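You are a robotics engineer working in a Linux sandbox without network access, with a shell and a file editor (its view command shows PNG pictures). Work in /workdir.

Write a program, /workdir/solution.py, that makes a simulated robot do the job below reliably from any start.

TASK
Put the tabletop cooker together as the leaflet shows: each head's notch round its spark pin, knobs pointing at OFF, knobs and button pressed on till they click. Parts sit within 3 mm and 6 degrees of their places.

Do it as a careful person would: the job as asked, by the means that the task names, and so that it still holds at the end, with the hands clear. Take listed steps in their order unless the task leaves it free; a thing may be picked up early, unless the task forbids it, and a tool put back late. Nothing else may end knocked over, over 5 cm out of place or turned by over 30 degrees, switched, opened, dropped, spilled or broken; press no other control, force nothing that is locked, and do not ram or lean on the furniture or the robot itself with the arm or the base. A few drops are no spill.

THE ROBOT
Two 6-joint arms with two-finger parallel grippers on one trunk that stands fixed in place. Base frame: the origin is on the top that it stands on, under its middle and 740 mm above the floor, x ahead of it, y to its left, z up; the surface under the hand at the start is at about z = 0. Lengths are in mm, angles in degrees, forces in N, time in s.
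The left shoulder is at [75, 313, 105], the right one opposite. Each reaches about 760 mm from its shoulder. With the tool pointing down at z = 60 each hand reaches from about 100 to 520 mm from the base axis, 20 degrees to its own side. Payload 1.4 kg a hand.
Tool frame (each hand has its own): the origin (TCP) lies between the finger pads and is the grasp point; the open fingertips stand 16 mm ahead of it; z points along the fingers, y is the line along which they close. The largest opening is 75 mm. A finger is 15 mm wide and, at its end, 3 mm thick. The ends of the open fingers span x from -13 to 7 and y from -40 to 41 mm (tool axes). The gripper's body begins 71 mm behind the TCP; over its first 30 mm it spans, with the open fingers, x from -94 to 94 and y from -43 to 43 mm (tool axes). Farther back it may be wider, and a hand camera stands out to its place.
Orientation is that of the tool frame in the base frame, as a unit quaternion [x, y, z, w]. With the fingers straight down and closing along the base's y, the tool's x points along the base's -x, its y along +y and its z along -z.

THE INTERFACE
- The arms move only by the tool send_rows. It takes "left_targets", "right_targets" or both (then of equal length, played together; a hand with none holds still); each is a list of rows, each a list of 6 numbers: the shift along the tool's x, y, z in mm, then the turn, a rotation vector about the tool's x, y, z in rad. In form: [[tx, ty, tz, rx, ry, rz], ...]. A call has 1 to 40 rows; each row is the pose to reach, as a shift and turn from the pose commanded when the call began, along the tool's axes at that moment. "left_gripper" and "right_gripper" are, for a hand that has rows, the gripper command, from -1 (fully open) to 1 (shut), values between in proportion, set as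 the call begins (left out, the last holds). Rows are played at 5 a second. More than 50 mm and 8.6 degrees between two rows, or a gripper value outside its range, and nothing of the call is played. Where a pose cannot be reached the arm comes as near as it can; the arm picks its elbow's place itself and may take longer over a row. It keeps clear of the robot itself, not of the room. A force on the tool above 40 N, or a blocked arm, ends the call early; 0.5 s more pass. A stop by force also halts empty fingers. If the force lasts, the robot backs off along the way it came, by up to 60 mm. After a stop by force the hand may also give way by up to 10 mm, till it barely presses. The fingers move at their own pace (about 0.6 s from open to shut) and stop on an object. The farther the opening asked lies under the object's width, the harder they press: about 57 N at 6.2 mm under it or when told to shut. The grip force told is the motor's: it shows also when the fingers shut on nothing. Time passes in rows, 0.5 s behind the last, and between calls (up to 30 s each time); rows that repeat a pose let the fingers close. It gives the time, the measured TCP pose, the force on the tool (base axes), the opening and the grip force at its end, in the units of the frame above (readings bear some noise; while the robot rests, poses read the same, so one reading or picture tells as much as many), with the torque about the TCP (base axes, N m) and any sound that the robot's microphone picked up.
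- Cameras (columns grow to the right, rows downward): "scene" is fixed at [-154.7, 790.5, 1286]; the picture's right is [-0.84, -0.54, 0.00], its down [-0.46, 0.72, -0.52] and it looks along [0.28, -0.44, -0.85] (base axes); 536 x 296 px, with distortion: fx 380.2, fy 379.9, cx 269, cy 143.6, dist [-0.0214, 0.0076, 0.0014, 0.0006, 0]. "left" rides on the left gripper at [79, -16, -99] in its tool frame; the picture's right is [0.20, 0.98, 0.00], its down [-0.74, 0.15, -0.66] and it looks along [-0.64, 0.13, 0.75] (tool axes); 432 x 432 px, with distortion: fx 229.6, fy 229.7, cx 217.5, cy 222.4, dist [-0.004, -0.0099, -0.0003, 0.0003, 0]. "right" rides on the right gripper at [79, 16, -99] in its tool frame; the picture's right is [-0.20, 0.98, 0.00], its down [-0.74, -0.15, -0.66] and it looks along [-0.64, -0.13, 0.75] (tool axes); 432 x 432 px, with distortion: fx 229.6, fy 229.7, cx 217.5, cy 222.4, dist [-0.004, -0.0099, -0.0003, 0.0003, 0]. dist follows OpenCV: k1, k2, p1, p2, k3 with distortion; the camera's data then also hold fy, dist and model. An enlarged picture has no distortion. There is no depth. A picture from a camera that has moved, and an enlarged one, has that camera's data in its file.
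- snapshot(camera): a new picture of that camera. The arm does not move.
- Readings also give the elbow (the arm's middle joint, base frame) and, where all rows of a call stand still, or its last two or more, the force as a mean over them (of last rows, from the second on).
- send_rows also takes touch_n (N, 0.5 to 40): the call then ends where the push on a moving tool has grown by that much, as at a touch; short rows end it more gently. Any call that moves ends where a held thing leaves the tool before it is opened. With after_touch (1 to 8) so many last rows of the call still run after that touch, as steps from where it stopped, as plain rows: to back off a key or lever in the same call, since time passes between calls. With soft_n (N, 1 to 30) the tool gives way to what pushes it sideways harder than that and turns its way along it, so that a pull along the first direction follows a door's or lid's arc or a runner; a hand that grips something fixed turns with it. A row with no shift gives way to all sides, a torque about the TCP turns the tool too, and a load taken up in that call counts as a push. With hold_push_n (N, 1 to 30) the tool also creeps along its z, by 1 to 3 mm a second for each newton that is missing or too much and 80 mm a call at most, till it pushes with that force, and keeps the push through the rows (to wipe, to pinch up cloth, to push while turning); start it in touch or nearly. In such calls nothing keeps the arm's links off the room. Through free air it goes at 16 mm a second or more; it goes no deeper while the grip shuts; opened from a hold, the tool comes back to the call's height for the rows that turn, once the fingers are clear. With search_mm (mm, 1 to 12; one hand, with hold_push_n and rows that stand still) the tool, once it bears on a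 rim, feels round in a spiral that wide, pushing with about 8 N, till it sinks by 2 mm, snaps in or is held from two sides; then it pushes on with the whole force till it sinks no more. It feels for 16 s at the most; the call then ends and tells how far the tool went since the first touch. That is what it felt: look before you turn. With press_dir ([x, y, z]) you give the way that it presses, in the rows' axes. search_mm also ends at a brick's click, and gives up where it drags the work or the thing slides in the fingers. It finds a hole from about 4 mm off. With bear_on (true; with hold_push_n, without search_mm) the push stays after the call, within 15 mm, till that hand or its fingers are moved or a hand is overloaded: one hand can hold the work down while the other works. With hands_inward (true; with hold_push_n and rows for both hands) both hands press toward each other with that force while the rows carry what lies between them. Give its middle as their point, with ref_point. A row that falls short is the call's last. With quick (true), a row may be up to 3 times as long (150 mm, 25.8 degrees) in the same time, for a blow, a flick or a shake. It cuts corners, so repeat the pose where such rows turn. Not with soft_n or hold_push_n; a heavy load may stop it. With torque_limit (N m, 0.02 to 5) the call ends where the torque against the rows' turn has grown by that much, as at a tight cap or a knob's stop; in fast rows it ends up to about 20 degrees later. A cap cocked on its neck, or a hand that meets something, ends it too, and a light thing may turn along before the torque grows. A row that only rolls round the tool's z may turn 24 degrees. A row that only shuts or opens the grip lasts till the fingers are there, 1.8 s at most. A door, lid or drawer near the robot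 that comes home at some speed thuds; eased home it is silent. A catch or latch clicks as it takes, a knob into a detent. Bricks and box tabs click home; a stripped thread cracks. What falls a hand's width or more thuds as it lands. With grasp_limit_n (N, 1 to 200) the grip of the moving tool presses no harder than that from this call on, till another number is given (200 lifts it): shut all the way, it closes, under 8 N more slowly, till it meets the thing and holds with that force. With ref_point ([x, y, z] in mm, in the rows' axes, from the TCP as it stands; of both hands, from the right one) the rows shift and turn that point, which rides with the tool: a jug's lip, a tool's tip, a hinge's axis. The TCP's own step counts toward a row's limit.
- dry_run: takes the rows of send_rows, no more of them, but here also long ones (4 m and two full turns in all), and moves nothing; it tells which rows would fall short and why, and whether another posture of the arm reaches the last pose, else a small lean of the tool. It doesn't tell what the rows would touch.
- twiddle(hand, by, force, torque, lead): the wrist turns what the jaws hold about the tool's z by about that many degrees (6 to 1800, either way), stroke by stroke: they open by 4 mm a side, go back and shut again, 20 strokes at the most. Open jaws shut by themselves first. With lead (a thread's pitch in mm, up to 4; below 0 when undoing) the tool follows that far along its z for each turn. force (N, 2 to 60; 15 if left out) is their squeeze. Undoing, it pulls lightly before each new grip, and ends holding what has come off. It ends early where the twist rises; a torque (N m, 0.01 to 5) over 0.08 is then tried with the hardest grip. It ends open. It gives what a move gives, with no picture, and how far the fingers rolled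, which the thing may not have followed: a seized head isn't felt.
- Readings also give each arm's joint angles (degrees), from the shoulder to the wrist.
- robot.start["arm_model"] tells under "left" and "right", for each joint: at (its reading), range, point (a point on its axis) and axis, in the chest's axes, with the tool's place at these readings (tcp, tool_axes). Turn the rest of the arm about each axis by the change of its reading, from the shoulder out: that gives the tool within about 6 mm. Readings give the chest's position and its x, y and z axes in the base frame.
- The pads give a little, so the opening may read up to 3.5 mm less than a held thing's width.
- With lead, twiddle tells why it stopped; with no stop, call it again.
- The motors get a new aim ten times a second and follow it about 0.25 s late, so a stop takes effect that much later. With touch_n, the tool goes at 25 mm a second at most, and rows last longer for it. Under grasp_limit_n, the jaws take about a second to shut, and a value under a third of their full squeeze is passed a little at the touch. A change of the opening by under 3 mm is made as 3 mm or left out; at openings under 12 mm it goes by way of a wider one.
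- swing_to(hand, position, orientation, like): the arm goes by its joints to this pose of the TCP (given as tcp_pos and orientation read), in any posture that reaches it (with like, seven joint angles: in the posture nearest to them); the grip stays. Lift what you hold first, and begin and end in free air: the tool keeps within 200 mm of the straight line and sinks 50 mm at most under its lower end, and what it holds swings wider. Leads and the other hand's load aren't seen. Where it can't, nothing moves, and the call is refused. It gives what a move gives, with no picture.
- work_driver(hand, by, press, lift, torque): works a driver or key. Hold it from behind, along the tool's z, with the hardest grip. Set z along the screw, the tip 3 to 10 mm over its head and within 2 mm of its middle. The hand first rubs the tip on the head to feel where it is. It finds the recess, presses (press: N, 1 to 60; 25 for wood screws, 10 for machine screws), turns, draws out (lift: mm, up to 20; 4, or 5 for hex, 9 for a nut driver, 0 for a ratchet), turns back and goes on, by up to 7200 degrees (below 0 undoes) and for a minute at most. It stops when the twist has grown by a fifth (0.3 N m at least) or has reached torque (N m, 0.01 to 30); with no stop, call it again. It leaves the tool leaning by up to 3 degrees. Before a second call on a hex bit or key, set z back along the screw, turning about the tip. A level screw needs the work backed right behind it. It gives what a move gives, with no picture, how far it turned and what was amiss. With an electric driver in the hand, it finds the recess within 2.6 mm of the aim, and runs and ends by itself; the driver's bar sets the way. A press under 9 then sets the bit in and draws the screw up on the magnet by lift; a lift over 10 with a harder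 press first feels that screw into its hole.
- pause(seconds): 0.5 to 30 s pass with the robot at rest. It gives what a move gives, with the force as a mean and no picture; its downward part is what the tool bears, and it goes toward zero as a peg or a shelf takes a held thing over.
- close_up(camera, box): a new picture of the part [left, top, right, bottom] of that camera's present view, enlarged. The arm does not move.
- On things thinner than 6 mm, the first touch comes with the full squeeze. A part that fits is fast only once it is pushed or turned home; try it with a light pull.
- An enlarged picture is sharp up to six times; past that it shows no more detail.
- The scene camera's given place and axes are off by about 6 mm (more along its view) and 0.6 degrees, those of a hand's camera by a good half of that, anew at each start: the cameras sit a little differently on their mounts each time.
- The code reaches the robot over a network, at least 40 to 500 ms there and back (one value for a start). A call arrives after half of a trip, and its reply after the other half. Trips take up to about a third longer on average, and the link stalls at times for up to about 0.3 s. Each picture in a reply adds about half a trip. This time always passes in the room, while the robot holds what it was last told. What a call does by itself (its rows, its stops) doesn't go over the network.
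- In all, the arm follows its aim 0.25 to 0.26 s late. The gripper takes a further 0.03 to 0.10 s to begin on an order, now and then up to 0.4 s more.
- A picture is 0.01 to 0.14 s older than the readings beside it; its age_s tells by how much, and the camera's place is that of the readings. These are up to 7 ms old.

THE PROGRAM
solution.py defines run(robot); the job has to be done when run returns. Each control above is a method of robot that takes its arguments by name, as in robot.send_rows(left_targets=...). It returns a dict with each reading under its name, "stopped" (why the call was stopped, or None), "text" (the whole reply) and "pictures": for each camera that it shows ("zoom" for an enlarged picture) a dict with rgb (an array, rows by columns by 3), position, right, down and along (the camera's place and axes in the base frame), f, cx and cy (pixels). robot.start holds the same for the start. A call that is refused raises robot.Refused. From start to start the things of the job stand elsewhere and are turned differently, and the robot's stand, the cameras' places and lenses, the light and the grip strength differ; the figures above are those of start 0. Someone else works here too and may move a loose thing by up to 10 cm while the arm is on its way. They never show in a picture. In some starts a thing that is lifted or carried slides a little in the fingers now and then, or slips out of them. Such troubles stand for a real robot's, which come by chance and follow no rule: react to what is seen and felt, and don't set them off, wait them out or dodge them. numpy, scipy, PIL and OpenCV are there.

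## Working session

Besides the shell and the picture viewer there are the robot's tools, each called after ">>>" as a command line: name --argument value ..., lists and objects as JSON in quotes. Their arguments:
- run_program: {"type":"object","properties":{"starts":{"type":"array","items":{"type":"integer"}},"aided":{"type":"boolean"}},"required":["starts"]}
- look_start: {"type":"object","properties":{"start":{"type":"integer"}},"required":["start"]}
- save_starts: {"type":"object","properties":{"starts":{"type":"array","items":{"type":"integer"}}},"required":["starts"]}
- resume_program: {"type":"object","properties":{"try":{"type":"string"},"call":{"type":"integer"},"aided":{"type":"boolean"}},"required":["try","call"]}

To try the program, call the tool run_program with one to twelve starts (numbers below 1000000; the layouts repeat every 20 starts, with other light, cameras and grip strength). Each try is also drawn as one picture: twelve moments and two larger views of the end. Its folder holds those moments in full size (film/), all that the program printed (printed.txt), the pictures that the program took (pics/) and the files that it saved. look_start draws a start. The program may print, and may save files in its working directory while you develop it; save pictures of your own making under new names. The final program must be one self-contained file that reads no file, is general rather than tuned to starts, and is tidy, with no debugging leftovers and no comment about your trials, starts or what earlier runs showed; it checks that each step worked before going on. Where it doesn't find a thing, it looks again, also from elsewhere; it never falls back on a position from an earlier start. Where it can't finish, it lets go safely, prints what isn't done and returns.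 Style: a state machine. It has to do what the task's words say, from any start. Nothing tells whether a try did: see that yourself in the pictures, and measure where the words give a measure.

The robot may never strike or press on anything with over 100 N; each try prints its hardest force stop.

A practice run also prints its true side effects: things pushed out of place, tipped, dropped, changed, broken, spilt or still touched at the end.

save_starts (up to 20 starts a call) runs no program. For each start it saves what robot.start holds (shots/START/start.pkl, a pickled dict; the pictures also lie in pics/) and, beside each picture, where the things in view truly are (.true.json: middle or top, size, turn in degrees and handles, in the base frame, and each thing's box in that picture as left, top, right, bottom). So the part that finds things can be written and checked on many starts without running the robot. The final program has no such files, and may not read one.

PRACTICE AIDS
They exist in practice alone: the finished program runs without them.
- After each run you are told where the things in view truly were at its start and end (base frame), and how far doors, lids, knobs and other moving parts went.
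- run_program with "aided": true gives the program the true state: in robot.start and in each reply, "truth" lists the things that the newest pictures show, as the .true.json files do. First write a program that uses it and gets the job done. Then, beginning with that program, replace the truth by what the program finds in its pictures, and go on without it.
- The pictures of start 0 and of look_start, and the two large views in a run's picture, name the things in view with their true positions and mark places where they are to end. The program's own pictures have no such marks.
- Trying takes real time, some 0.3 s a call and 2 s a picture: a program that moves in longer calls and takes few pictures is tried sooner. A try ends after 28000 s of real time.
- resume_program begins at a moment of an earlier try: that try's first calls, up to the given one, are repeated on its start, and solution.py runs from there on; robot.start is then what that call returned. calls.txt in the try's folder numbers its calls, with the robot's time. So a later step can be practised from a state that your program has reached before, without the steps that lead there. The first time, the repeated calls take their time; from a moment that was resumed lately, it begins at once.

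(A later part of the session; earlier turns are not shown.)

View /workdir/dev/scenes_a.png

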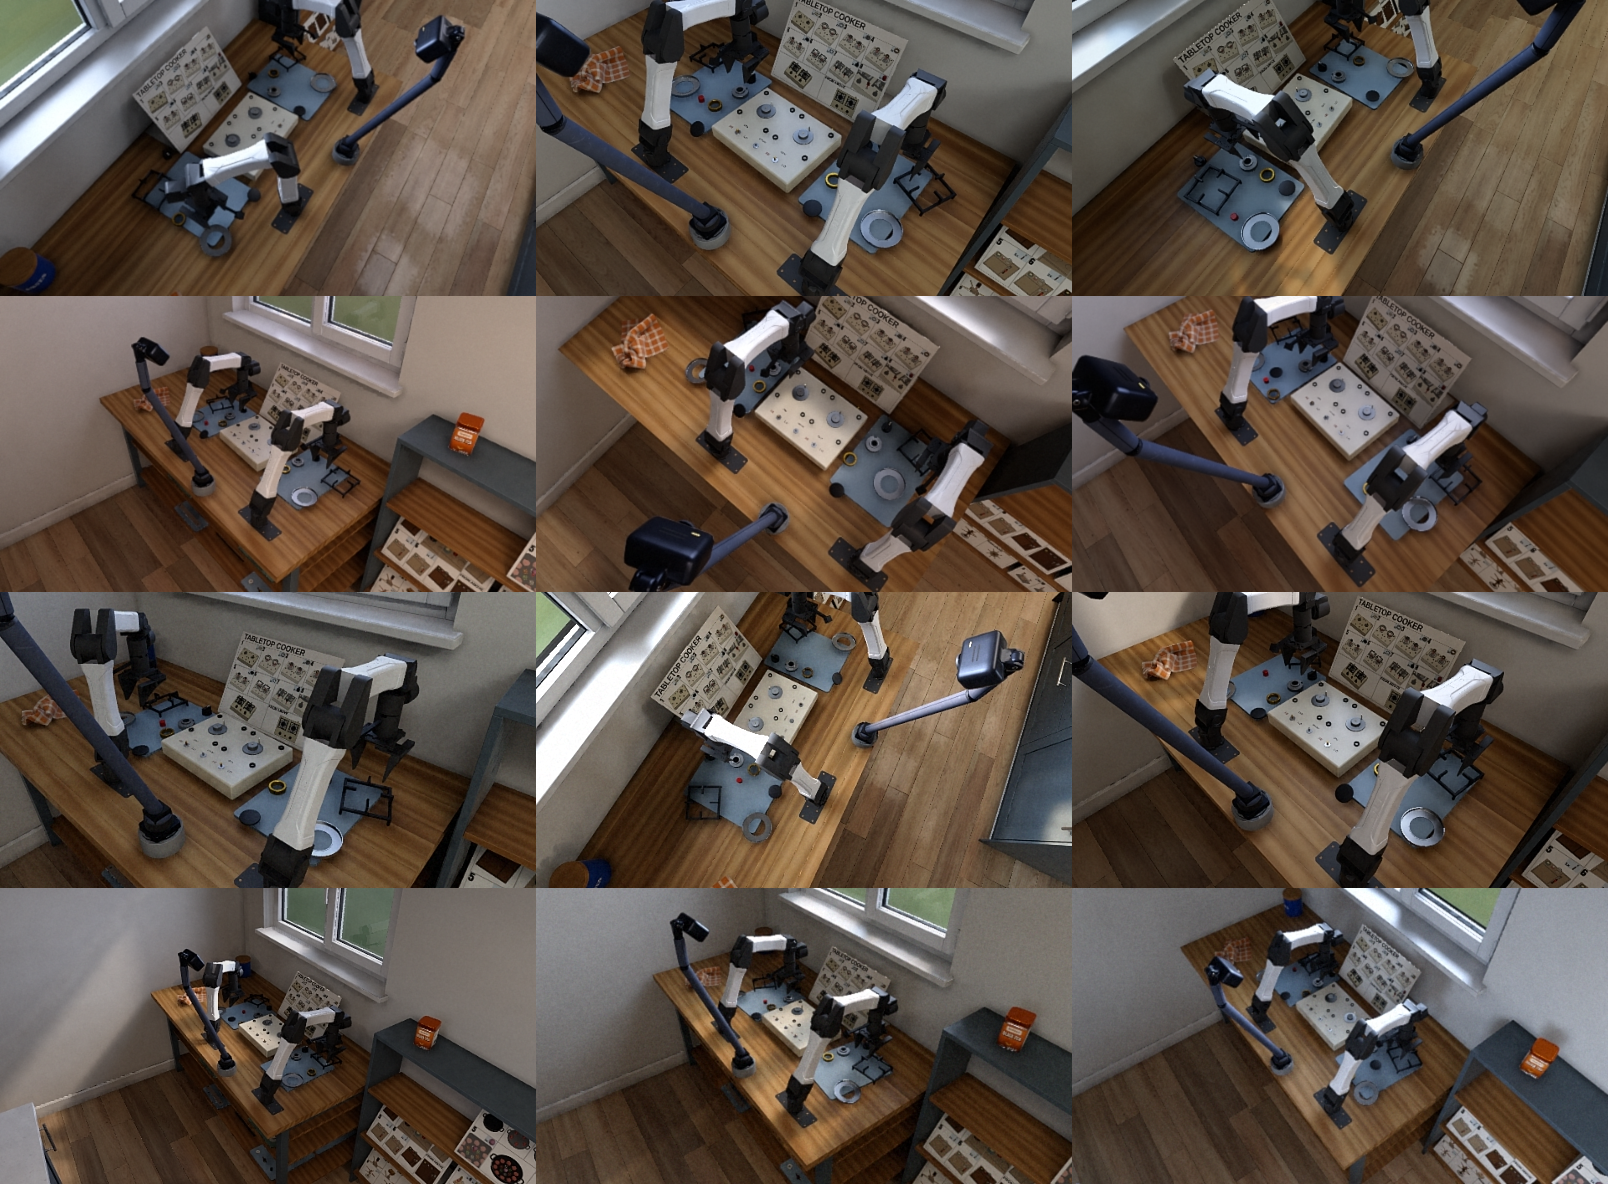

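```bash
cd /workdir; python3 -c "
import json,pickle
for s in range(9,20):
    d=pickle.load(open(f'shots/{s}/start.pkl','rb'))
    t=json.load(open(f'shots/{s}/pics/000_scene.true.json'))['things']
    p=d['pictures']
    print('==',s,'scene',p['scene']['position'],p['scene']['f'],'L',d['left_tcp_pos'],'R',d['right_tcp_pos'],p['left']['f'],p['left']['cx'],p['left']['dist'])
    o=[]
    for x in t:
        if 'size' not in x: print(x); continue
        o.append(f\"{x['name'].split()[0][:4]+x['name'].split()[-1][:4]} {[int(a) for a in x['centre']]} y{int(x['yaw'])} t{x['tilt']}\")
    print('; '.join(o))
"
cat > solution.py <<'E'
import numpy as np
def run(robot):
    p=robot.start['pictures']['scene']
    def proj(P):
        d=np.array(P)-p['position']; z=d@p['along']
        return p['cx']+p['f']*(d@p['right'])/z, p['cy']+p['f']*(d@p['down'])/z
    for c in [(643,180,190),(643,-20,190),(600,180,80),(600,-20,80),(350,76,50)]:
        u,v=proj(c); h=42 if c[0]>500 else 65
        r=robot.close_up(camera='scene',box=[int(max(0,u-h)),int(max(0,v-h)),int(u+h),int(v+h)])
        print(r['text'], {k:(v.shape if k=='rgb' else v) for k,v in r['pictures']['zoom'].items()})
E
```

```text
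== 9 scene [ -681.3 -1498.   1343.2] 396.7 L [253.4, 482.1, 110.6] R [397.0, -296.4, 122.0] 229.6 217.5 [-0.004  -0.0099 -0.0003  0.0003  0.    ]
{'name': 'napkin', 'centre': [154.0, 839.0, 17.0], 'corners': [[52.0, 821.0, 7.0], [226.0, 742.0, 4.0], [284.0, 890.0, 30.0], [194.0, 982.0, 1.0]], 'top_z': 59.0, 'own_corners': [[125.0, 813.0, 1.0], [70.0, 874.0, 10.0], [194.0, 982.0, 1.0], [226.0, 742.0, 4.0]], 'lies_open': 0.32, 'box': [177, 99, 206, 118]}
tablcook [358, 130, 41] y-90 t0; dripring [225, 554, 14] y35 t9; burnhead [413, 362, 20] y-115 t0; flamring [278, 330, 17] y-83 t0; burnlid [253, 417, 16] y-172 t0; pansupp [508, 532, 28] y19 t5; dripring [237, -263, 16] y-50 t0; burnhead [365, -116, 20] y109 t0; flamring [354, -269, 17] y-64 t0; pansupp [489, -223, 28] y-94 t5; cookknob [524, 402, 24] y-89 t0; cookknob [444, -93, 24] y-88 t0; sparbutt [360, 452, 19] y-12 t0; dryiboar [373, 445, 5] y-90 t0; dryiboar [327, -181, 5] y-88 t0
== 10 scene [ -503.3 -1144.9  1172.1] 396.7 L [395.2, 296.3, 116.8] R [396.4, -296.4, 121.7] 229.6 217.5 [-0.004  -0.0099 -0.0003  0.0003  0.    ]
tablcook [358, 80, 41] y-90 t0; dripring [234, 517, 15] y-129 t10; burnhead [443, 323, 20] y118 t0; flamring [330, 312, 17] y-86 t0; burnlid [229, 291, 16] y56 t0; pansupp [417, 530, 28] y65 t5; dripring [266, -363, 15] y-21 t11; burnhead [409, -166, 20] y-70 t0; flamring [329, -159, 17] y-95 t0; pansupp [434, -326, 33] y7 t0; cookknob [537, 370, 20] y104 t26; cookknob [518, -200, 24] y-36 t0; sparbutt [329, 370, 19] y176 t0; dryiboar [362, -245, 5] y-95 t0; dryiboar [364, 398, 5] y-86 t0; cookleaf [643, 80, 133] y-90 t0
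== 11 scene [-347.1 -895.3 1532.4] 396.7 L [397.1, 296.6, 106.7] R [396.3, -296.9, 121.9] 229.6 217.5 [-0.004  -0.0099 -0.0003  0.0003  0.    ]
tablcook [358, 80, 41] y-90 t0; dripring [224, 523, 13] y-129 t8; burnhead [413, 312, 20] y-115 t0; flamring [322, 285, 17] y-118 t0; burnlid [229, 338, 16] y103 t0; pansupp [472, 440, 33] y86 t0; dripring [213, -337, 15] y163 t10; burnhead [382, -169, 20] y41 t0; burnlid [334, -254, 16] y89 t0; pansupp [460, -305, 33] y163 t0; cookknob [511, 320, 24] y-157 t0; cookknob [487, -170, 24] y-94 t0; sparbutt [367, 466, 19] y-27 t0; dryiboar [362, -245, 5] y-94 t0; dryiboar [373, 395, 5] y-90 t0; cookleaf [645, 103, 133] y-90 t0
== 12 scene [-280.  -493.2  676.1] 392.1 L [201.5, 521.2, 118.8] R [396.8, -296.5, 121.7] 229.6 217.5 [-0.004  -0.0099 -0.0003  0.0003  0.    ]
tablcook [379, 225, 41] y-91 t0; dripring [267, 576, 16] y-64 t0; burnhead [413, 462, 20] y-115 t0; flamring [324, 458, 17] y175 t0; burnlid [253, 462, 16] y-90 t0; pansupp [479, 615, 28] y56 t5; dripring [265, -173, 16] y43 t0; burnhead [413, -2, 20] y-65 t0; flamring [301, -40, 17] y-44 t0; burnlid [228, -11, 16] y-7 t0; pansupp [449, -214, 28] y65 t5; cookknob [578, 492, 14] y23 t0; cookknob [526, -38, 24] y47 t0; sparbutt [361, 525, 19] y-90 t0; dryiboar [373, 545, 5] y-90 t0; dryiboar [373, -85, 5] y-90 t0
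== 13 scene [ -380.8 -1117.1  1293. ] 396.7 L [247.1, 488.1, 116.4] R [396.3, -296.7, 122.2] 229.6 217.5 [-0.004  -0.0099 -0.0003  0.0003  0.    ]
{'name': 'napkin', 'centre': [104.0, 839.0, 17.0], 'corners': [[2.0, 821.0, 7.0], [176.0, 742.0, 4.0], [234.0, 890.0, 30.0], [144.0, 982.0, 1.0]], 'top_z': 59.0, 'own_corners': [[75.0, 813.0, 1.0], [20.0, 874.0, 10.0], [144.0, 982.0, 1.0], [176.0, 742.0, 4.0]], 'lies_open': 0.32, 'box': [149, 79, 181, 103]}
tablcook [313, 128, 41] y-92 t0; dripring [180, 502, 16] y-78 t0; burnhead [385, 350, 20] y26 t0; flamring [283, 362, 17] y-90 t0; burnlid [172, 348, 16] y-66 t0; pansupp [381, 589, 28] y82 t5; dripring [260, -236, 16] y-24 t0; burnhead [355, -98, 20] y-66 t0; burnlid [195, -95, 16] y-91 t0; pansupp [466, -259, 28] y-71 t3; cookknob [492, 395, 20] y-52 t30; cookknob [453, -119, 24] y3 t0; sparbutt [311, 425, 19] y-90 t0; dryiboar [323, 445, 5] y-90 t0; dryiboar [313, -180, 5] y-91 t0
== 14 scene [-463.7 -671.5 1580.3] 396.7 L [396.0, 296.8, 116.7] R [396.1, -296.5, 121.9] 229.6 217.5 [-0.004  -0.0099 -0.0003  0.0003  0.    ]
tablcook [374, 78, 41] y-90 t0; dripring [240, 526, 14] y102 t9; burnhead [413, 312, 20] y-115 t0; flamring [306, 424, 17] y-179 t0; burnlid [219, 369, 16] y-143 t0; pansupp [472, 440, 33] y-91 t0; dripring [204, -326, 14] y41 t9; burnhead [371, -127, 20] y179 t0; flamring [222, -139, 17] y75 t0; burnlid [340, -260, 16] y-127 t0; pansupp [455, -314, 28] y-176 t5; cookknob [590, 331, 14] y-3 t0; cookknob [497, -193, 24] y164 t0; sparbutt [339, 358, 19] y-101 t0; dryiboar [373, -235, 5] y-90 t0; dryiboar [373, 395, 5] y-90 t0
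== 15 scene [  15.4 -358.3 1006.4] 299.3 L [224.7, 507.0, 127.6] R [398.2, -296.8, 121.5] 229.6 217.5 [-0.004  -0.0099 -0.0003  0.0003  0.    ]
tablcook [337, 191, 41] y-90 t0; dripring [240, 565, 16] y104 t0; burnhead [413, 412, 20] y-115 t0; flamring [333, 412, 17] y-90 t0; burnlid [206, 424, 13] y-50 t29; pansupp [454, 625, 28] y-103 t5; dripring [270, -262, 15] y-16 t10; burnhead [413, -52, 20] y-65 t0; flamring [297, -37, 17] y-16 t0; burnlid [205, -32, 13] y94 t28; pansupp [523, -190, 28] y-84 t5; cookknob [547, 430, 19] y81 t22; cookknob [504, -74, 24] y104 t0; sparbutt [307, 466, 19] y25 t0; dryiboar [373, -135, 5] y-90 t0; dryiboar [373, 495, 5] y-90 t0
== 16 scene [-357.4  717.1 1255.9] 396.7 L [396.2, 296.2, 118.9] R [393.3, -296.9, 124.6] 229.6 217.5 [-0.004  -0.0099 -0.0003  0.0003  0.    ]
tablcook [349, 39, 41] y-88 t0; dripring [240, 439, 16] y-112 t0; burnhead [427, 284, 20] y-146 t0; flamring [333, 262, 17] y-90 t0; burnlid [253, 262, 16] y-90 t0; pansupp [399, 479, 28] y-164 t5; dripring [294, -378, 16] y83 t0; burnhead [413, -202, 20] y-65 t0; flamring [293, -175, 17] y48 t0; burnlid [206, -171, 13] y-5 t29; pansupp [488, -401, 28] y4 t4; cookknob [503, 270, 24] y1 t0; cookknob [545, -233, 20] y147 t24; sparbutt [361, 325, 19] y-90 t0; dryiboar [373, -285, 5] y-90 t0; dryiboar [373, 345, 5] y-90 t0
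== 17 scene [-451.4 -798.6 1013.8] 396.7 L [398.5, 296.7, 113.8] R [398.9, -297.4, 121.8] 229.6 217.5 [-0.004  -0.0099 -0.0003  0.0003  0.    ]
tablcook [351, 85, 41] y-87 t0; dripring [253, 488, 16] y-67 t0; burnhead [424, 334, 20] y91 t0; flamring [329, 323, 17] y-91 t0; burnlid [249, 324, 16] y-91 t0; pansupp [453, 478, 33] y-10 t0; dripring [227, -315, 16] y-12 t0; burnhead [401, -181, 20] y-70 t0; flamring [362, -333, 17] y23 t0; burnlid [241, -168, 16] y-95 t0; pansupp [509, -349, 28] y29 t4; cookknob [489, 321, 24] y-91 t0; cookknob [480, -188, 24] y-95 t0; sparbutt [250, 375, 19] y90 t0; dryiboar [354, -261, 5] y-95 t0; dryiboar [370, 405, 5] y-91 t0
== 18 scene [-280.6 -567.3  851.8] 396.7 L [396.6, 296.7, 118.3] R [392.8, -296.5, 124.3] 229.6 217.5 [-0.004  -0.0099 -0.0003  0.0003  0.    ]
tablcook [345, 70, 41] y-90 t0; dripring [248, 517, 16] y-145 t0; burnhead [420, 339, 20] y23 t0; flamring [333, 312, 17] y-90 t0; burnlid [240, 288, 16] y-156 t0; pansupp [441, 533, 28] y134 t4; dripring [233, -314, 16] y-50 t0; burnhead [410, -165, 20] y-68 t0; flamring [318, -152, 17] y9 t0; burnlid [224, -186, 16] y-122 t0; pansupp [463, -365, 28] y-124 t3; cookknob [531, 343, 24] y-171 t0; cookknob [486, -207, 24] y-108 t0; sparbutt [361, 375, 19] y-90 t0; dryiboar [366, -246, 5] y-93 t0; dryiboar [373, 395, 5] y-90 t0
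== 19 scene [-384.4 -710.8 1129.5] 396.7 L [391.8, 296.1, 117.3] R [396.5, -296.9, 122.0] 229.6 217.5 [-0.004  -0.0099 -0.0003  0.0003  0.    ]
tablcook [358, -20, 41] y-90 t0; dripring [241, 410, 15] y-120 t10; burnhead [413, 212, 20] y-115 t0; flamring [320, 183, 17] y1 t0; burnlid [208, 207, 14] y57 t33; pansupp [463, 398, 28] y-111 t5; dripring [216, -372, 16] y-81 t0; burnhead [413, -252, 20] y-65 t0; flamring [322, -348, 17] y107 t0; burnlid [310, -226, 16] y-162 t0; pansupp [460, -371, 33] y-4 t0; cookknob [498, 236, 24] y137 t0; cookknob [493, -252, 24] y-90 t0; sparbutt [361, 275, 19] y-90 t0; dryiboar [373, 295, 5] y-90 t0; dryiboar [373, -335, 5] y-90 t0
```

>>> run_program --starts '[1]' --aided true

```text
start 1: the program ran to its end; ended at 1 s after 5 calls; force stops 0; side effects: none; picture: runs/002_start1/film.png
truly, at the start (base frame, mm): tabletop cooker middle [344.0, 76.0, 41.0], turned -92.0 degrees; drip ring middle [311.0, 485.0, 16.0], turned 101.0 degrees; burner head middle [413.0, 312.0, 20.0], turned -115.0 degrees; flame ring middle [313.0, 329.0, 17.0], turned 77.0 degrees; burner lid middle [208.0, 295.0, 14.0], turned 27.0 degrees; pan support middle [483.0, 528.0, 28.0], turned 93.0 degrees; drip ring middle [283.0, -338.0, 16.0], turned -27.0 degrees; burner head middle [413.0, -152.0, 20.0], turned -65.0 degrees; flame ring middle [324.0, -153.0, 17.0], turned 57.0 degrees; burner lid middle [216.0, -163.0, 16.0], turned 124.0 degrees; pan support middle [466.0, -363.0, 28.0], turned 159.0 degrees; cooker knob middle [484.0, 332.0, 24.0], turned -100.0 degrees; cooker knob middle [493.0, -152.0, 24.0], turned -90.0 degrees; spark button middle [304.0, 387.0, 19.0], turned 24.0 degrees; drying board middle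 [373.0, -235.0, 5.0], turned -90.0 degrees; drying board middle [373.0, 395.0, 5.0], turned -90.0 degrees
truly, at the end (base frame, mm): tabletop cooker middle [344.0, 76.0, 41.0], turned -92.0 degrees; drip ring middle [311.0, 485.0, 16.0], turned 101.0 degrees; burner head middle [413.0, 312.0, 20.0], turned -115.0 degrees; flame ring middle [313.0, 329.0, 17.0], turned 77.0 degrees; burner lid middle [208.0, 295.0, 14.0], turned 27.0 degrees; pan support middle [483.0, 528.0, 28.0], turned 93.0 degrees; drip ring middle [283.0, -338.0, 16.0], turned -27.0 degrees; burner head middle [413.0, -152.0, 20.0], turned -65.0 degrees; flame ring middle [324.0, -153.0, 17.0], turned 57.0 degrees; burner lid middle [216.0, -163.0, 16.0], turned 124.0 degrees; pan support middle [466.0, -363.0, 28.0], turned 159.0 degrees; cooker knob middle [484.0, 332.0, 24.0], turned -100.0 degrees; cooker knob middle [493.0, -152.0, 24.0], turned -90.0 degrees; spark button middle [304.0, 387.0, 19.0], turned 24.0 degrees; drying board middle [373.0, -235.0, 5.0], turned -90.0 degrees; drying board middle [373.0, 395.0, 5.0], turned -90.0 degrees
3.99 times; it has an f, cx and cy of its own {'position': array([-231.6, -488.5,  942.1]), 'right': array([ 0.6412, -0.7674,  0.    ]), 'down': array([-0.5893, -0.4924, -0.6406]), 'along': array([ 0.4915,  0.4107, -0.7679]), 'f': 1575.5, 'cx': 211.9, 'cy': 575.9, 'age_s': 0.049, 'rgb': (294, 536, 3)}
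3.46 times; it has an f, cx and cy of its own {'position': array([-231.6, -488.5,  942.1]), 'right': array([ 0.6412, -0.7674,  0.    ]), 'down': array([-0.5893, -0.4924, -0.6406]), 'along': array([ 0.4915,  0.4107, -0.7679]), 'f': 1367.8, 'cx': 38.5, 'cy': 451.7, 'age_s': 0.038, 'rgb': (294, 536, 3)}
3.47 times; it has an f, cx and cy of its own {'position': array([-231.6, -488.5,  942.1]), 'right': array([ 0.6412, -0.7674,  0.    ]), 'down': array([-0.5893, -0.4924, -0.6406]), 'along': array([ 0.4915,  0.4107, -0.7679]), 'f': 1370.5, 'cx': 250.6, 'cy': 420.5, 'age_s': 0.041, 'rgb': (294, 536, 3)}
3.48 times; it has an f, cx and cy of its own {'position': array([-231.6, -488.5,  942.1]), 'right': array([ 0.6412, -0.7674,  0.    ]), 'down': array([-0.5893, -0.4924, -0.6406]), 'along': array([ 0.4915,  0.4107, -0.7679]), 'f': 1373.3, 'cx': 79.7, 'cy': 333.7, 'age_s': 0.054, 'rgb': (294, 536, 3)}
2.25 times; it has an f, cx and cy of its own {'position': array([-231.6, -488.5,  942.1]), 'right': array([ 0.6412, -0.7674,  0.    ]), 'down': array([-0.5893, -0.4924, -0.6406]), 'along': array([ 0.4915,  0.4107, -0.7679]), 'f': 888.6, 'cx': 313.0, 'cy': 184.4, 'age_s': 0.043, 'rgb': (294, 536, 3)}
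```

```bash
cd /workdir; ls runs/002_start1 runs/002_start1/*/; cat runs/002_start1/calls.txt; head -c 1500 runs/002_start1/printed.txt; cat > dev/mont.py <<'E'
import sys,cv2,numpy as np,glob,os
def mont(files,out,cols=3,scale=1.0,label=True):
    ims=[]
    for f in files:
        im=cv2.imread(f) if isinstance(f,str) else f
        if scale!=1: im=cv2.resize(im,None,fx=scale,fy=scale,interpolation=cv2.INTER_CUBIC if scale>1 else cv2.INTER_AREA)
        im=im.copy()
        if label and isinstance(f,str): cv2.putText(im,os.path.basename(f)[:-4],(3,12),0,0.42,(0,255,255),1)
        ims.append(im)
    h=max(i.shape[0] for i in ims); w=max(i.shape[1] for i in ims)
    rows=(len(ims)+cols-1)//cols
    M=np.zeros((rows*h,min(cols,len(ims))*w,3),np.uint8)
    for k,im in enumerate(ims): M[k//cols*h:k//cols*h+im.shape[0],k%cols*w:k%cols*w+im.shape[1]]=im
    cv2.imwrite(out,M)
if __name__=='__main__':
    mont(sys.argv[4:],sys.argv[1],int(sys.argv[2]),float(sys.argv[3]))
E
python3 dev/mont.py dev/m.png 2 1.6 runs/002_start1/pics/*zoom*.png
```

```text
runs/002_start1:
calls.txt
film
film.png
pics
printed.txt
solution.py

runs/002_start1/film/:
00_0s.png
01_0s.png
02_0s.png
03_0s.png
04_0s.png
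05_0s.png
06_1s.png
07_1s.png
08_1s.png
09_1s.png
10_1s.png
11_1s.png

runs/002_start1/pics/:
000_left.json
000_left.png
000_right.json
000_right.png
000_scene.json
000_scene.png
001_zoom.json
001_zoom.png
002_zoom.json
002_zoom.png
003_zoom.json
003_zoom.png
004_zoom.json
004_zoom.png
005_zoom.json
005_zoom.png
1 0.1 s close_up
2 0.3 s close_up
3 0.4 s close_up
4 0.6 s close_up
5 0.8 s close_up
3.99 times; it has an f, cx and cy of its own {'position': array([-231.6, -488.5,  942.1]), 'right': array([ 0.6412, -0.7674,  0.    ]), 'down': array([-0.5893, -0.4924, -0.6406]), 'along': array([ 0.4915,  0.4107, -0.7679]), 'f': 1575.5, 'cx': 211.9, 'cy': 575.9, 'age_s': 0.049, 'rgb': (294, 536, 3)}
3.46 times; it has an f, cx and cy of its own {'position': array([-231.6, -488.5,  942.1]), 'right': array([ 0.6412, -0.7674,  0.    ]), 'down': array([-0.5893, -0.4924, -0.6406]), 'along': array([ 0.4915,  0.4107, -0.7679]), 'f': 1367.8, 'cx': 38.5, 'cy': 451.7, 'age_s': 0.038, 'rgb': (294, 536, 3)}
3.47 times; it has an f, cx and cy of its own {'position': array([-231.6, -488.5,  942.1]), 'right': array([ 0.6412, -0.7674,  0.    ]), 'down': array([-0.5893, -0.4924, -0.6406]), 'along': array([ 0.4915,  0.4107, -0.7679]), 'f': 1370.5, 'cx': 250.6, 'cy': 420.5, 'age_s': 0.041, 'rgb': (294, 536, 3)}
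3.48 times; it has an f, cx and cy of its own {'position': array([-231.6, -488.5,  942.1]), 'right': array([ 0.6412, -0.7674,  0.    ]), 'down': array([-0.5893, -0.4924, -0.6406]), 'along': array([ 0.4915,  0.4107, -0.7679]), 'f': 1373.3, 'cx': 79.7, 'cy': 333.7, 'age_s': 0.054, 'rgb': (294, 536, 3)}
2.25 times; it has an f, cx and cy of its own {'position': array([-231.6, -488.5,  942.1]), 'right': array([ 0.6412, -0.7674,  0.    ]), 'down': array([-0.5893, -0.4924, -0.6406]), 'along': array([ 0.4915,  0.4107, -0.7679]), 'f': 888.6, 'cx': 313.0, 'cy': 184.4, 'age_s': 0.043, 'rgb': (29
```

View /workdir/dev/m.png

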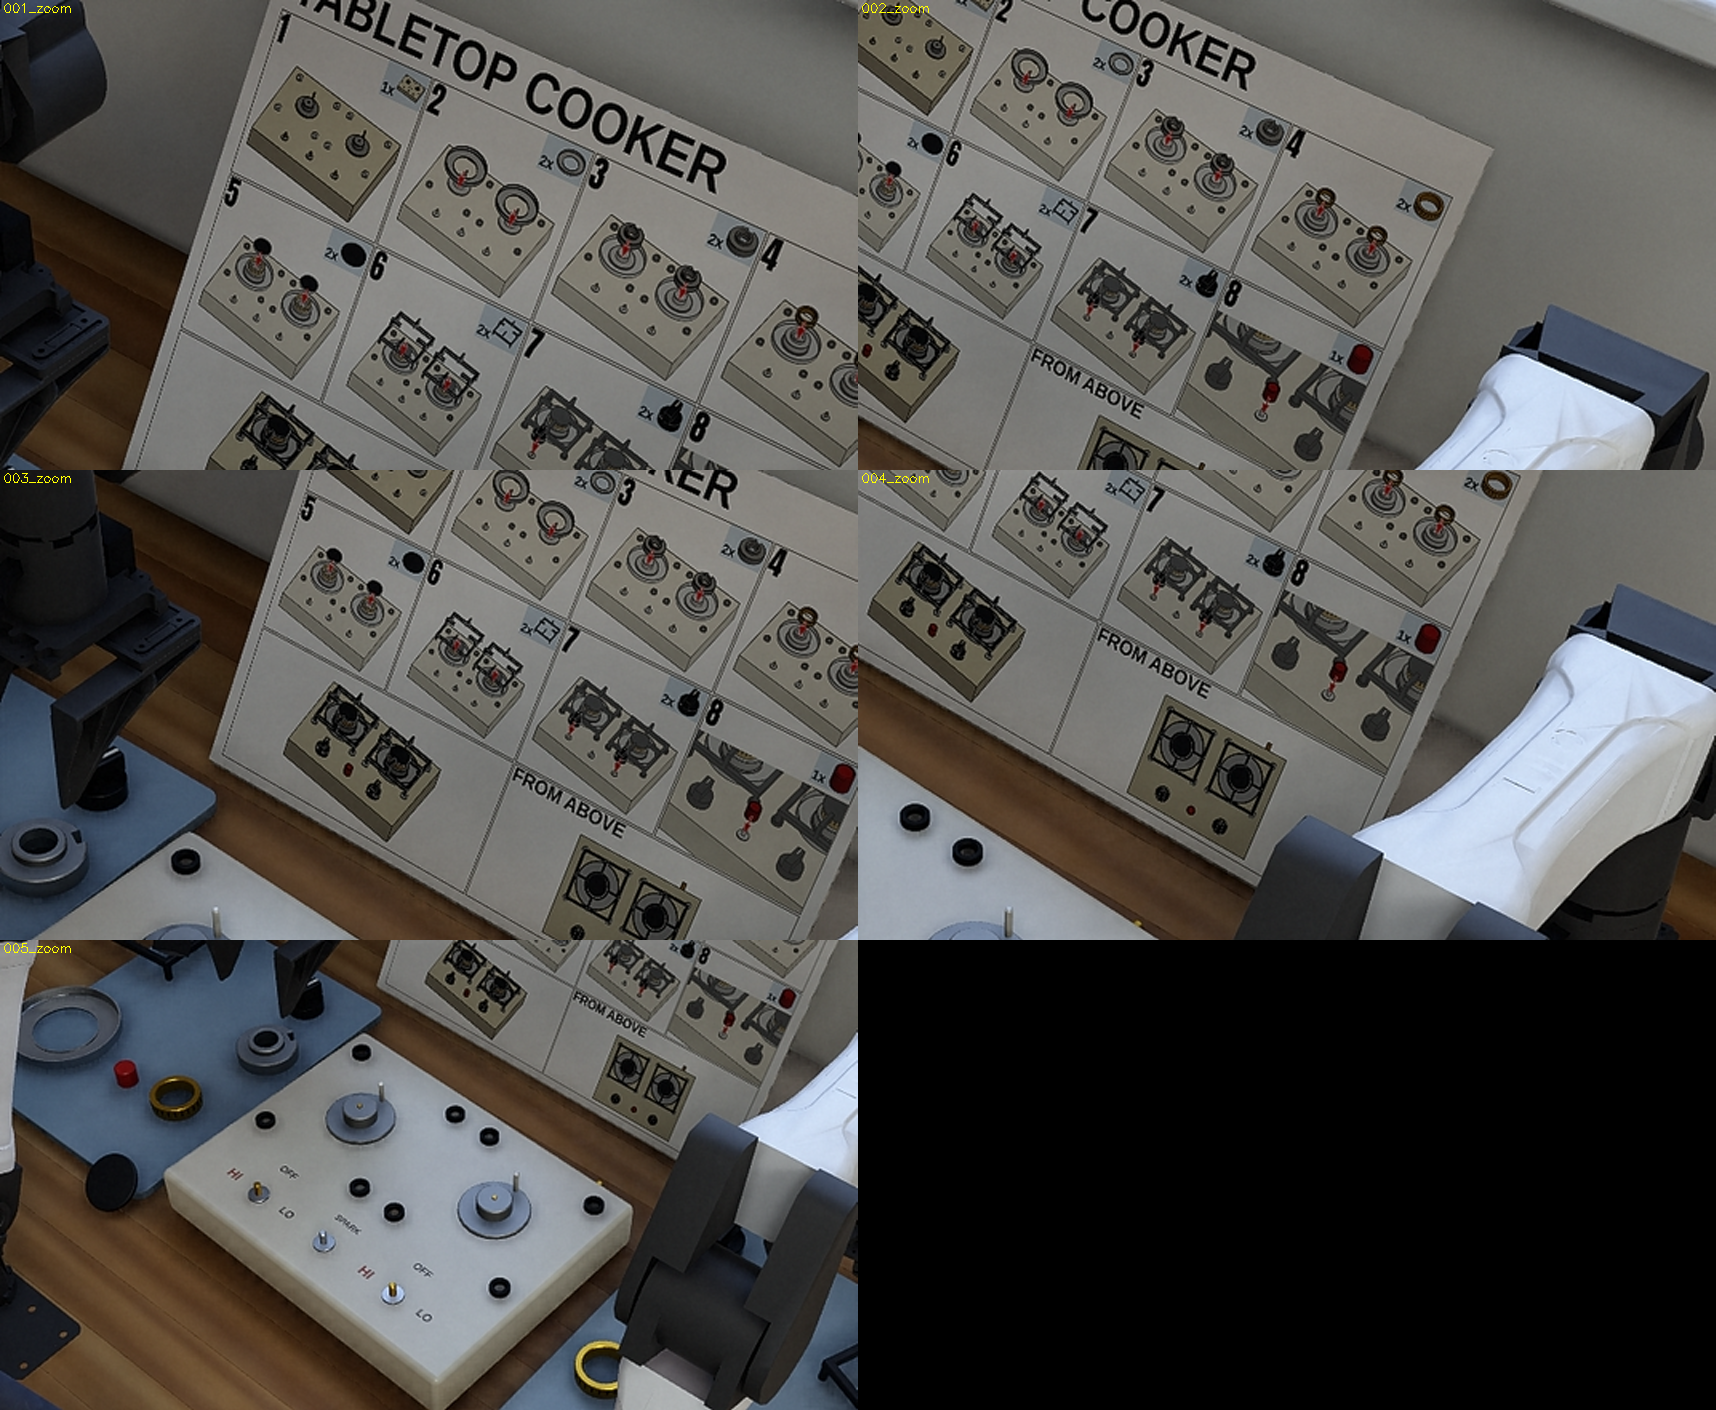

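View /workdir/runs/002_start1/film.png

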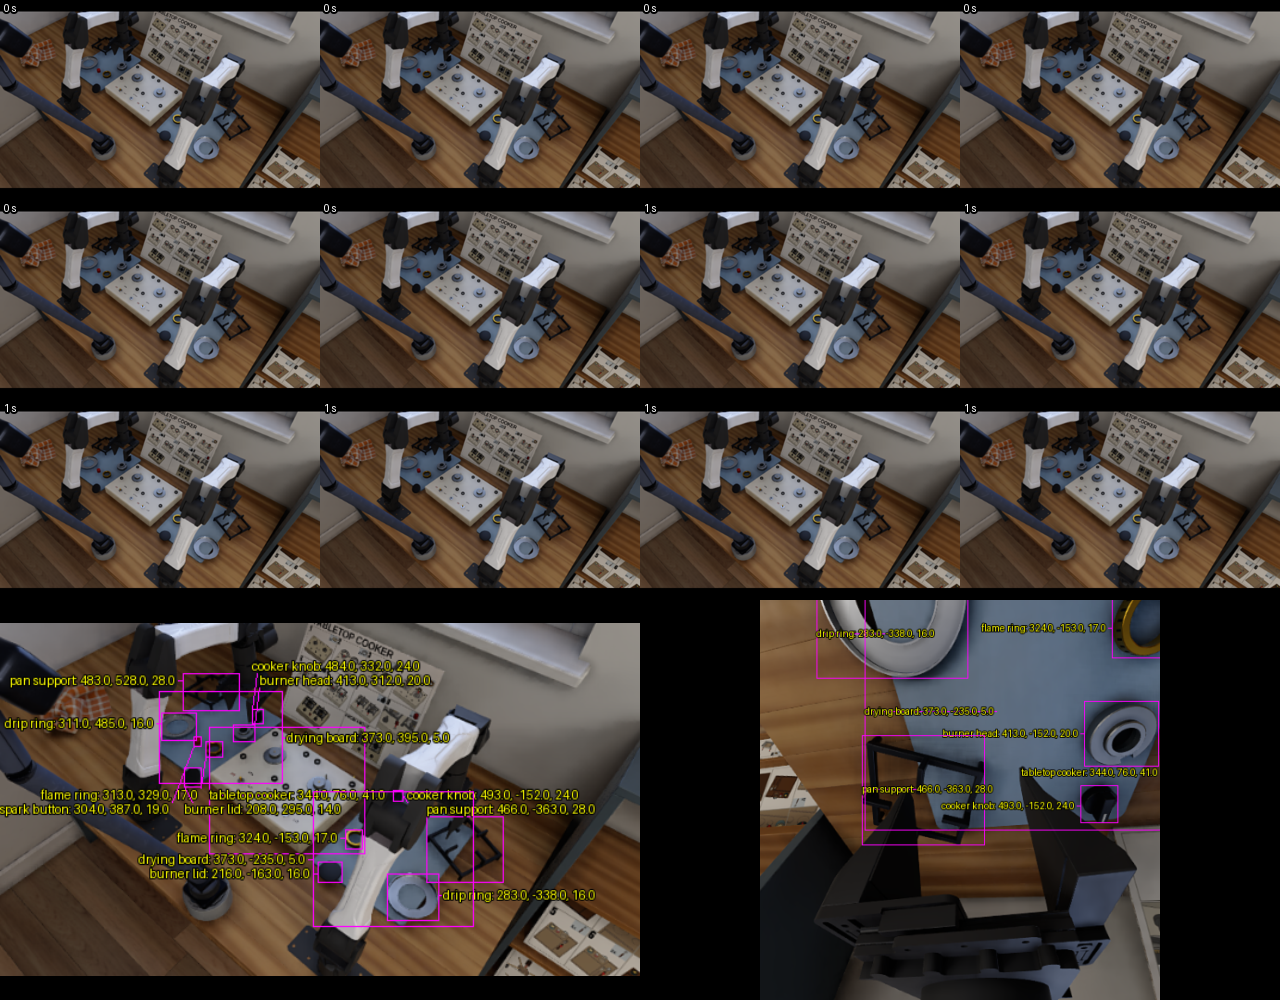

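```bash
cd /workdir; cat > solution.py <<'E'
import numpy as np, time, os, sys
def run(robot):
    print(os.getcwd(), os.listdir('.'), sys.version, os.cpu_count(), [a for a in dir(robot) if not a.startswith('_')])
    t=time.time()
    r=robot.send_rows(left_targets=[[0,0,-10,0,0,0],[0,0,-20,0,0,0]])
    print(time.time()-t, r['text'], list(r.keys()), type(r['pictures']), list(r['pictures'].keys()))
    t=time.time()
    r=robot.send_rows(left_targets=[[20*i,-15*i,0,0,0,0] for i in range(1,8)],left_gripper=0.0)
    print(time.time()-t, r['text'])
    t=time.time()
    r=robot.snapshot(camera='left')
    print(time.time()-t, r['text'], list(r.keys()), r.get('truth'))
    t=time.time()
    r=robot.close_up(camera='left',box=[108,108,324,324])
    print(time.time()-t, r['text'])
    t=time.time()
    r=robot.dry_run(left_targets=[[0,0,-100,0,0,0]])
    print(time.time()-t, r['text'], list(r.keys()))
    t=time.time()
    r=robot.pause(seconds=5)
    print(time.time()-t, r['text'])
    t=time.time()
    r=robot.send_rows(left_targets=[[0,0,3*i,0,0,0] for i in range(1,30)],touch_n=5)
    print(time.time()-t, r['text'], r['stopped'])
    t=time.time()
    r=robot.send_rows(left_targets=[[0,0,0,0,0,0]]*2)
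    print(time.time()-t, r['text'], r['stopped'])
    r=robot.snapshot(camera='left')
    r=robot.send_rows(left_targets=[[0,0,-40,0,0,0]]*2)
    print(time.time()-t, r['text'], r['stopped'])
E
```

```text
(no output)
```

>>> run_program --starts '[1]' --aided true

```text
start 1: the program ran to its end; ended at 17 s after 10 calls; force stops 0; side effects: none; picture: runs/003_start1/film.png
truly, at the start (base frame, mm): tabletop cooker middle [344.0, 76.0, 41.0], turned -92.0 degrees; drip ring middle [311.0, 485.0, 16.0], turned 101.0 degrees; burner head middle [413.0, 312.0, 20.0], turned -115.0 degrees; flame ring middle [313.0, 329.0, 17.0], turned 77.0 degrees; burner lid middle [208.0, 295.0, 14.0], turned 27.0 degrees; pan support middle [483.0, 528.0, 28.0], turned 93.0 degrees; drip ring middle [283.0, -338.0, 16.0], turned -27.0 degrees; burner head middle [413.0, -152.0, 20.0], turned -65.0 degrees; flame ring middle [324.0, -153.0, 17.0], turned 57.0 degrees; burner lid middle [216.0, -163.0, 16.0], turned 124.0 degrees; pan support middle [466.0, -363.0, 28.0], turned 159.0 degrees; cooker knob middle [484.0, 332.0, 24.0], turned -100.0 degrees; cooker knob middle [493.0, -152.0, 24.0], turned -90.0 degrees; spark button middle [304.0, 387.0, 19.0], turned 24.0 degrees; drying board middle [373.0, -235.0, 5.0], turned -90.0 degrees; drying board middle [373.0, 395.0, 5.0], turned -90.0 degrees
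truly, at the end (base frame, mm): tabletop cooker middle [344.0, 76.0, 41.0], turned -92.0 degrees; drip ring middle [311.0, 485.0, 16.0], turned 101.0 degrees; burner head middle [413.0, 312.0, 20.0], turned -115.0 degrees; flame ring middle [313.0, 329.0, 17.0], turned 77.0 degrees; burner lid middle [208.0, 295.0, 14.0], turned 27.0 degrees; pan support middle [483.0, 528.0, 28.0], turned 93.0 degrees; drip ring middle [283.0, -338.0, 16.0], turned -27.0 degrees; burner head middle [413.0, -152.0, 20.0], turned -65.0 degrees; flame ring middle [324.0, -153.0, 17.0], turned 57.0 degrees; burner lid middle [216.0, -163.0, 16.0], turned 124.0 degrees; pan support middle [466.0, -363.0, 28.0], turned 159.0 degrees; cooker knob middle [484.0, 332.0, 24.0], turned -100.0 degrees; cooker knob middle [493.0, -152.0, 24.0], turned -90.0 degrees; spark button middle [304.0, 387.0, 19.0], turned 24.0 degrees; drying board middle [373.0, -235.0, 5.0], turned -90.0 degrees; drying board middle [373.0, 395.0, 5.0], turned -90.0 degrees
16.8, 63.8, 89.4, 23.8]
left_elbow: [78.2, 292.0, 368.9]
right_tcp_pos: [396.8, -296.2, 121.8]
right_orientation: [0.0, 1.0, 0.003, -0.013]
right_contact_force: [-0.1, 0.1, 0.5]
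right_torque: [-0.02, -0.02, -0.02]
right_gripper_width: 75.0
right_grasp_force: 0.1
right_joint angles: [0.4, 25.9, 0.0, 73.7, 81.9, 89.6, 0.4]
right_elbow: [194.8, -299.1, 343.1]
left joints allow a turn about the tool's z of: [150.0, -90.0]
chest position: [0.1, -0.1, 104.9]
chest axes: [[1.0, 0.0, 0.0], [0.0, 1.0, 0.0], [0.0, 0.0, 1.0]]
stopped in row 25 (left hand): the force on the tool changed by as much as was asked; the commanded pose now lies on the row's line, as far along as the tool got stopped in row 25 (left hand): the force on the tool changed by as much as was asked; the commanded pose now lies on the row's line, as far along as the tool got
1.1769556999206543 time_s: 15.9
left_tcp_pos: [255.9, 191.6, 72.6]
left_orientation: [0.001, 1.0, -0.003, -0.006]
left_contact_force: [0.2, 1.0, -0.3]
left_mean force: [-0.42, 0.45, 0.11]
left_torque: [0.0, -0.05, -0.03]
left_gripper_width: 38.1
left_grasp_force: 0.1
left_joint angles: [23.9, -0.1, 0.0, 116.8, 63.8, 89.4, 23.8]
left_elbow: [78.2, 292.0, 368.9]
right_tcp_pos: [396.8, -296.2, 121.8]
right_orientation: [0.0, 1.0, 0.003, -0.013]
right_contact_force: [-0.2, 0.2, 0.0]
right_mean force: [0.06, 0.0, 0.04]
right_torque: [0.04, 0.0, 0.0]
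right_gripper_width: 75.0
right_grasp_force: 0.1
right_joint angles: [0.4, 25.9, 0.0, 73.7, 81.9, 89.6, 0.4]
right_elbow: [194.8, -299.1, 343.1]
left joints allow a turn about the tool's z of: [150.0, -90.0]
chest position: [0.1, -0.1, 104.9]
chest axes: [[1.0, 0.0, 0.0], [0.0, 1.0, 0.0], [0.0, 0.0, 1.0]] None
2.4797487258911133 time_s: 17.1
left_tcp_pos: [255.6, 192.2, 110.7]
left_orientation: [0.0, 1.0, -0.002, -0.01]
left_contact_force: [-1.2, 0.7, -0.7]
left_torque: [-0.02, -0.02, 0.0]
left_gripper_width: 38.1
left_grasp_force: 0.0
left_joint angles: [23.8, -1.1, 0.0, 109.2, 72.9, 89.4, 23.8]
left_elbow: [74.0, 294.0, 369.1]
right_tcp_pos: [396.8, -296.2, 121.8]
right_orientation: [0.0, 1.0, 0.003, -0.013]
right_contact_force: [0.2, 0.0, -0.4]
right_torque: [-0.01, -0.04, 0.0]
right_gripper_width: 75.0
right_grasp_force: 0.1
right_joint angles: [0.4, 25.9, 0.0, 73.7, 81.9, 89.6, 0.4]
right_elbow: [194.8, -299.1, 343.1]
left joints allow a turn about the tool's z of: [150.0, -90.0]
chest position: [0.1, -0.1, 104.9]
chest axes: [[1.0, 0.0, 0.0], [0.0, 1.0, 0.0], [0.0, 0.0, 1.0]] None
```

```bash
cd /workdir; grep -v -E "^right|^chest|elbow" runs/003_start1/printed.txt | cut -c1-1200; cat runs/003_start1/calls.txt; ls runs/003_start1/pics
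```

```text
/workdir/runs/003_start1 ['.link', 'solution.py', 'printed.txt', 'pics'] 3.13.15 (main, Aug  5 2026, 12:25:43) [GCC 15.3.0] 2 ['Refused', 'start']
0.6395072937011719 time_s: 1.0
left_tcp_pos: [396.3, 296.0, 137.4]
left_orientation: [0.0, 1.0, -0.003, -0.005]
left_contact_force: [-4.2, -0.6, -2.3]
left_torque: [-0.01, -0.06, -0.02]
left_gripper_width: 75.0
left_grasp_force: 0.1
left_joint angles: [0.5, 25.3, 0.0, 70.8, 84.5, 89.7, 0.4]
left joints allow a turn about the tool's z of: [120.0, -120.0]
1.2370471954345703 time_s: 3.0
left_tcp_pos: [257.7, 191.9, 139.5]
left_orientation: [0.001, 1.0, -0.003, -0.006]
left_contact_force: [5.4, -0.9, 2.6]
left_torque: [0.0, 0.03, -0.04]
left_gripper_width: 38.1
left_grasp_force: 0.1
left_joint angles: [23.7, -1.1, 0.0, 102.6, 79.1, 89.4, 23.6]
left joints allow a turn about the tool's z of: [150.0, -90.0]
0.4707520008087158 taken ['stopped', 'text', 'taken', 'truth', 'pictures'] [{'name': 'tabletop cooker', 'centre': [344.0, 76.0, 41.0], 'size': [320.0, 256.0, 81.0], 'yaw': -92.0, 'tilt': 0, 'foot_top_z': [0.0, 81.0]}, {'name': 'drip ring', 'centre': [311.0, 485.0, 16.0], 'size': [106.0, 106.0, 11.0], 'yaw': 101.0, 'tilt': 0, 'foot_top_z': [10.0, 21.0]}, {'name': 'burner head', 'centre': [413.0, 312.0, 20.0], 'size': [56.0, 56.0, 20.0], 'yaw': -115.0, 'tilt': 0, 'foot_top_z': [10.0, 30.0]}, {'name': 'flame ring', 'centre': [313.0, 329.0, 17.0], 'size': [45.0, 45.0, 14.0], 'yaw': 77.0, 'tilt': 0, 'foot_top_z': [10.0, 24.0]}, {'name': 'burner lid', 'centre': [208.0, 295.0, 14.0], 'size': [52.0, 52.0, 12.0], 'yaw': 27.0, 'tilt': 33, 'foot_top_z': [-10.0, 38.0]}, {'name': 'pan support', 'centre': [483.0, 528.0, 28.0], 'size': [124.0, 124.0, 46.0], 'yaw': 93.0, 'tilt': 4, 'foot_top_z': [0.0, 56.0]}, {'name': 'drip ring', 'centre':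 [283.0, -338.0, 16.0], 'size': [106.0, 106.0, 11.0], 'yaw': -27.0, 'tilt': 0, 'foot_top_z': [10.0, 21.0]}, {'name': 'burner head', 'centre': [413.0, -152.0, 20.0], 'size': [56.0, 56.0, 20.0], 'yaw': -65.0, 'tilt': 0, 'foot_top_z': [10.0, 30.0]}, {'name': 'flame
0.39052891731262207 1.99 times; it has an f, cx and cy of its own
0.16180014610290527 left hand would fall short: row 1 (row 1: joint 4 at its end (1 is at the shoulder); short by 62.0 mm and 0.0 degrees; no clear posture reaches the last pose from here; it does with the tool turned by [0.0, -30.0, 0.0] degrees about the base axes) ['stopped', 'text', 'left hand would fall short', 'truth', 'pictures']
2.9553256034851074 time_s: 9.2
left_tcp_pos: [257.3, 192.0, 139.4]
left_orientation: [0.001, 1.0, -0.003, -0.007]
left_contact_force: [1.4, 0.3, 0.4]
left_mean force: [1.81, 0.19, 0.83]
left_torque: [0.0, 0.03, -0.04]
left_gripper_width: 38.1
left_grasp_force: 0.0
left_joint angles: [23.7, -1.2, 0.0, 102.7, 79.1, 89.4, 23.6]
3.702514171600342 time_s: 14.8
left_tcp_pos: [255.9, 191.6, 72.6]
left_orientation: [0.001, 1.0, -0.003, -0.006]
left_contact_force: [0.6, 0.0, -0.5]
left_torque: [0.0, -0.01, -0.02]
left_gripper_width: 38.1
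left_grasp_force: 0.1
left_joint angles: [23.9, -0.1, 0.0, 116.8, 63.8, 89.4, 23.8]
left joints allow a turn about the tool's z of: [150.0, -90.0]
stopped in row 25 (left hand): the force on the tool changed by as much as was asked; the commanded pose now lies on the row's line, as far along as the tool got stopped in row 25 (left hand): the force on the tool changed by as much as was asked; the commanded pose now lies on the row's line, as far along as the tool got
1.1769556999206543 time_s: 15.9
left_tcp_pos: [255.9, 191.6, 72.6]
left_orientation: [0.001, 1.0, -0.003, -0.006]
left_contact_force: [0.2, 1.0, -0.3]
left_mean force: [-0.42, 0.45, 0.11]
left_torque: [0.0, -0.05, -0.03]
left_gripper_width: 38.1
left_grasp_force: 0.1
left_joint angles: [23.9, -0.1, 0.0, 116.8, 63.8, 89.4, 23.8]
left joints allow a turn about the tool's z of: [150.0, -90.0]
2.4797487258911133 time_s: 17.1
left_tcp_pos: [255.6, 192.2, 110.7]
left_orientation: [0.0, 1.0, -0.002, -0.01]
left_contact_force: [-1.2, 0.7, -0.7]
left_torque: [-0.02, -0.02, 0.0]
left_gripper_width: 38.1
left_grasp_force: 0.0
left_joint angles: [23.8, -1.1, 0.0, 109.2, 72.9, 89.4, 23.8]
left joints allow a turn about the tool's z of: [150.0, -90.0]
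1 1.0 s send_rows
2 3.0 s send_rows
3 3.1 s snapshot
4 3.3 s close_up
5 3.5 s dry_run
6 9.2 s pause
7 14.8 s send_rows
8 15.9 s send_rows
9 16.0 s snapshot
10 17.1 s send_rows
000_left.json
000_left.png
000_right.json
000_right.png
000_scene.json
000_scene.png
003_left.json
003_left.png
004_zoom.json
004_zoom.png
011_left.json
011_left.png
```

```bash
cd /workdir; python3 dev/mont.py dev/m.png 3 1.3 runs/003_start1/pics/003_left.png runs/003_start1/pics/004_zoom.png runs/003_start1/pics/011_left.png; cat runs/003_start1/pics/003_left.json runs/003_start1/pics/004_zoom.json
```

```text
{"position": [180.5, 176.7, 240.1], "right": [-0.2019, 0.9794, -0.0032], "down": [0.7458, 0.1559, 0.6477], "along": [0.6348, 0.1283, -0.7619], "f": 229.6, "cx": 217.5, "cy": 222.4, "fy": 229.7, "dist": [-0.004, -0.0099, -0.0003, 0.0003, 0], "model": "radial", "age_s": 0.049}{"position": [180.5, 176.7, 240.1], "right": [-0.2018, 0.9794, -0.0032], "down": [0.746, 0.1558, 0.6475], "along": [0.6347, 0.1282, -0.7621], "f": 457.3, "cx": 219.0, "cy": 228.7, "age_s": 0.028}
```

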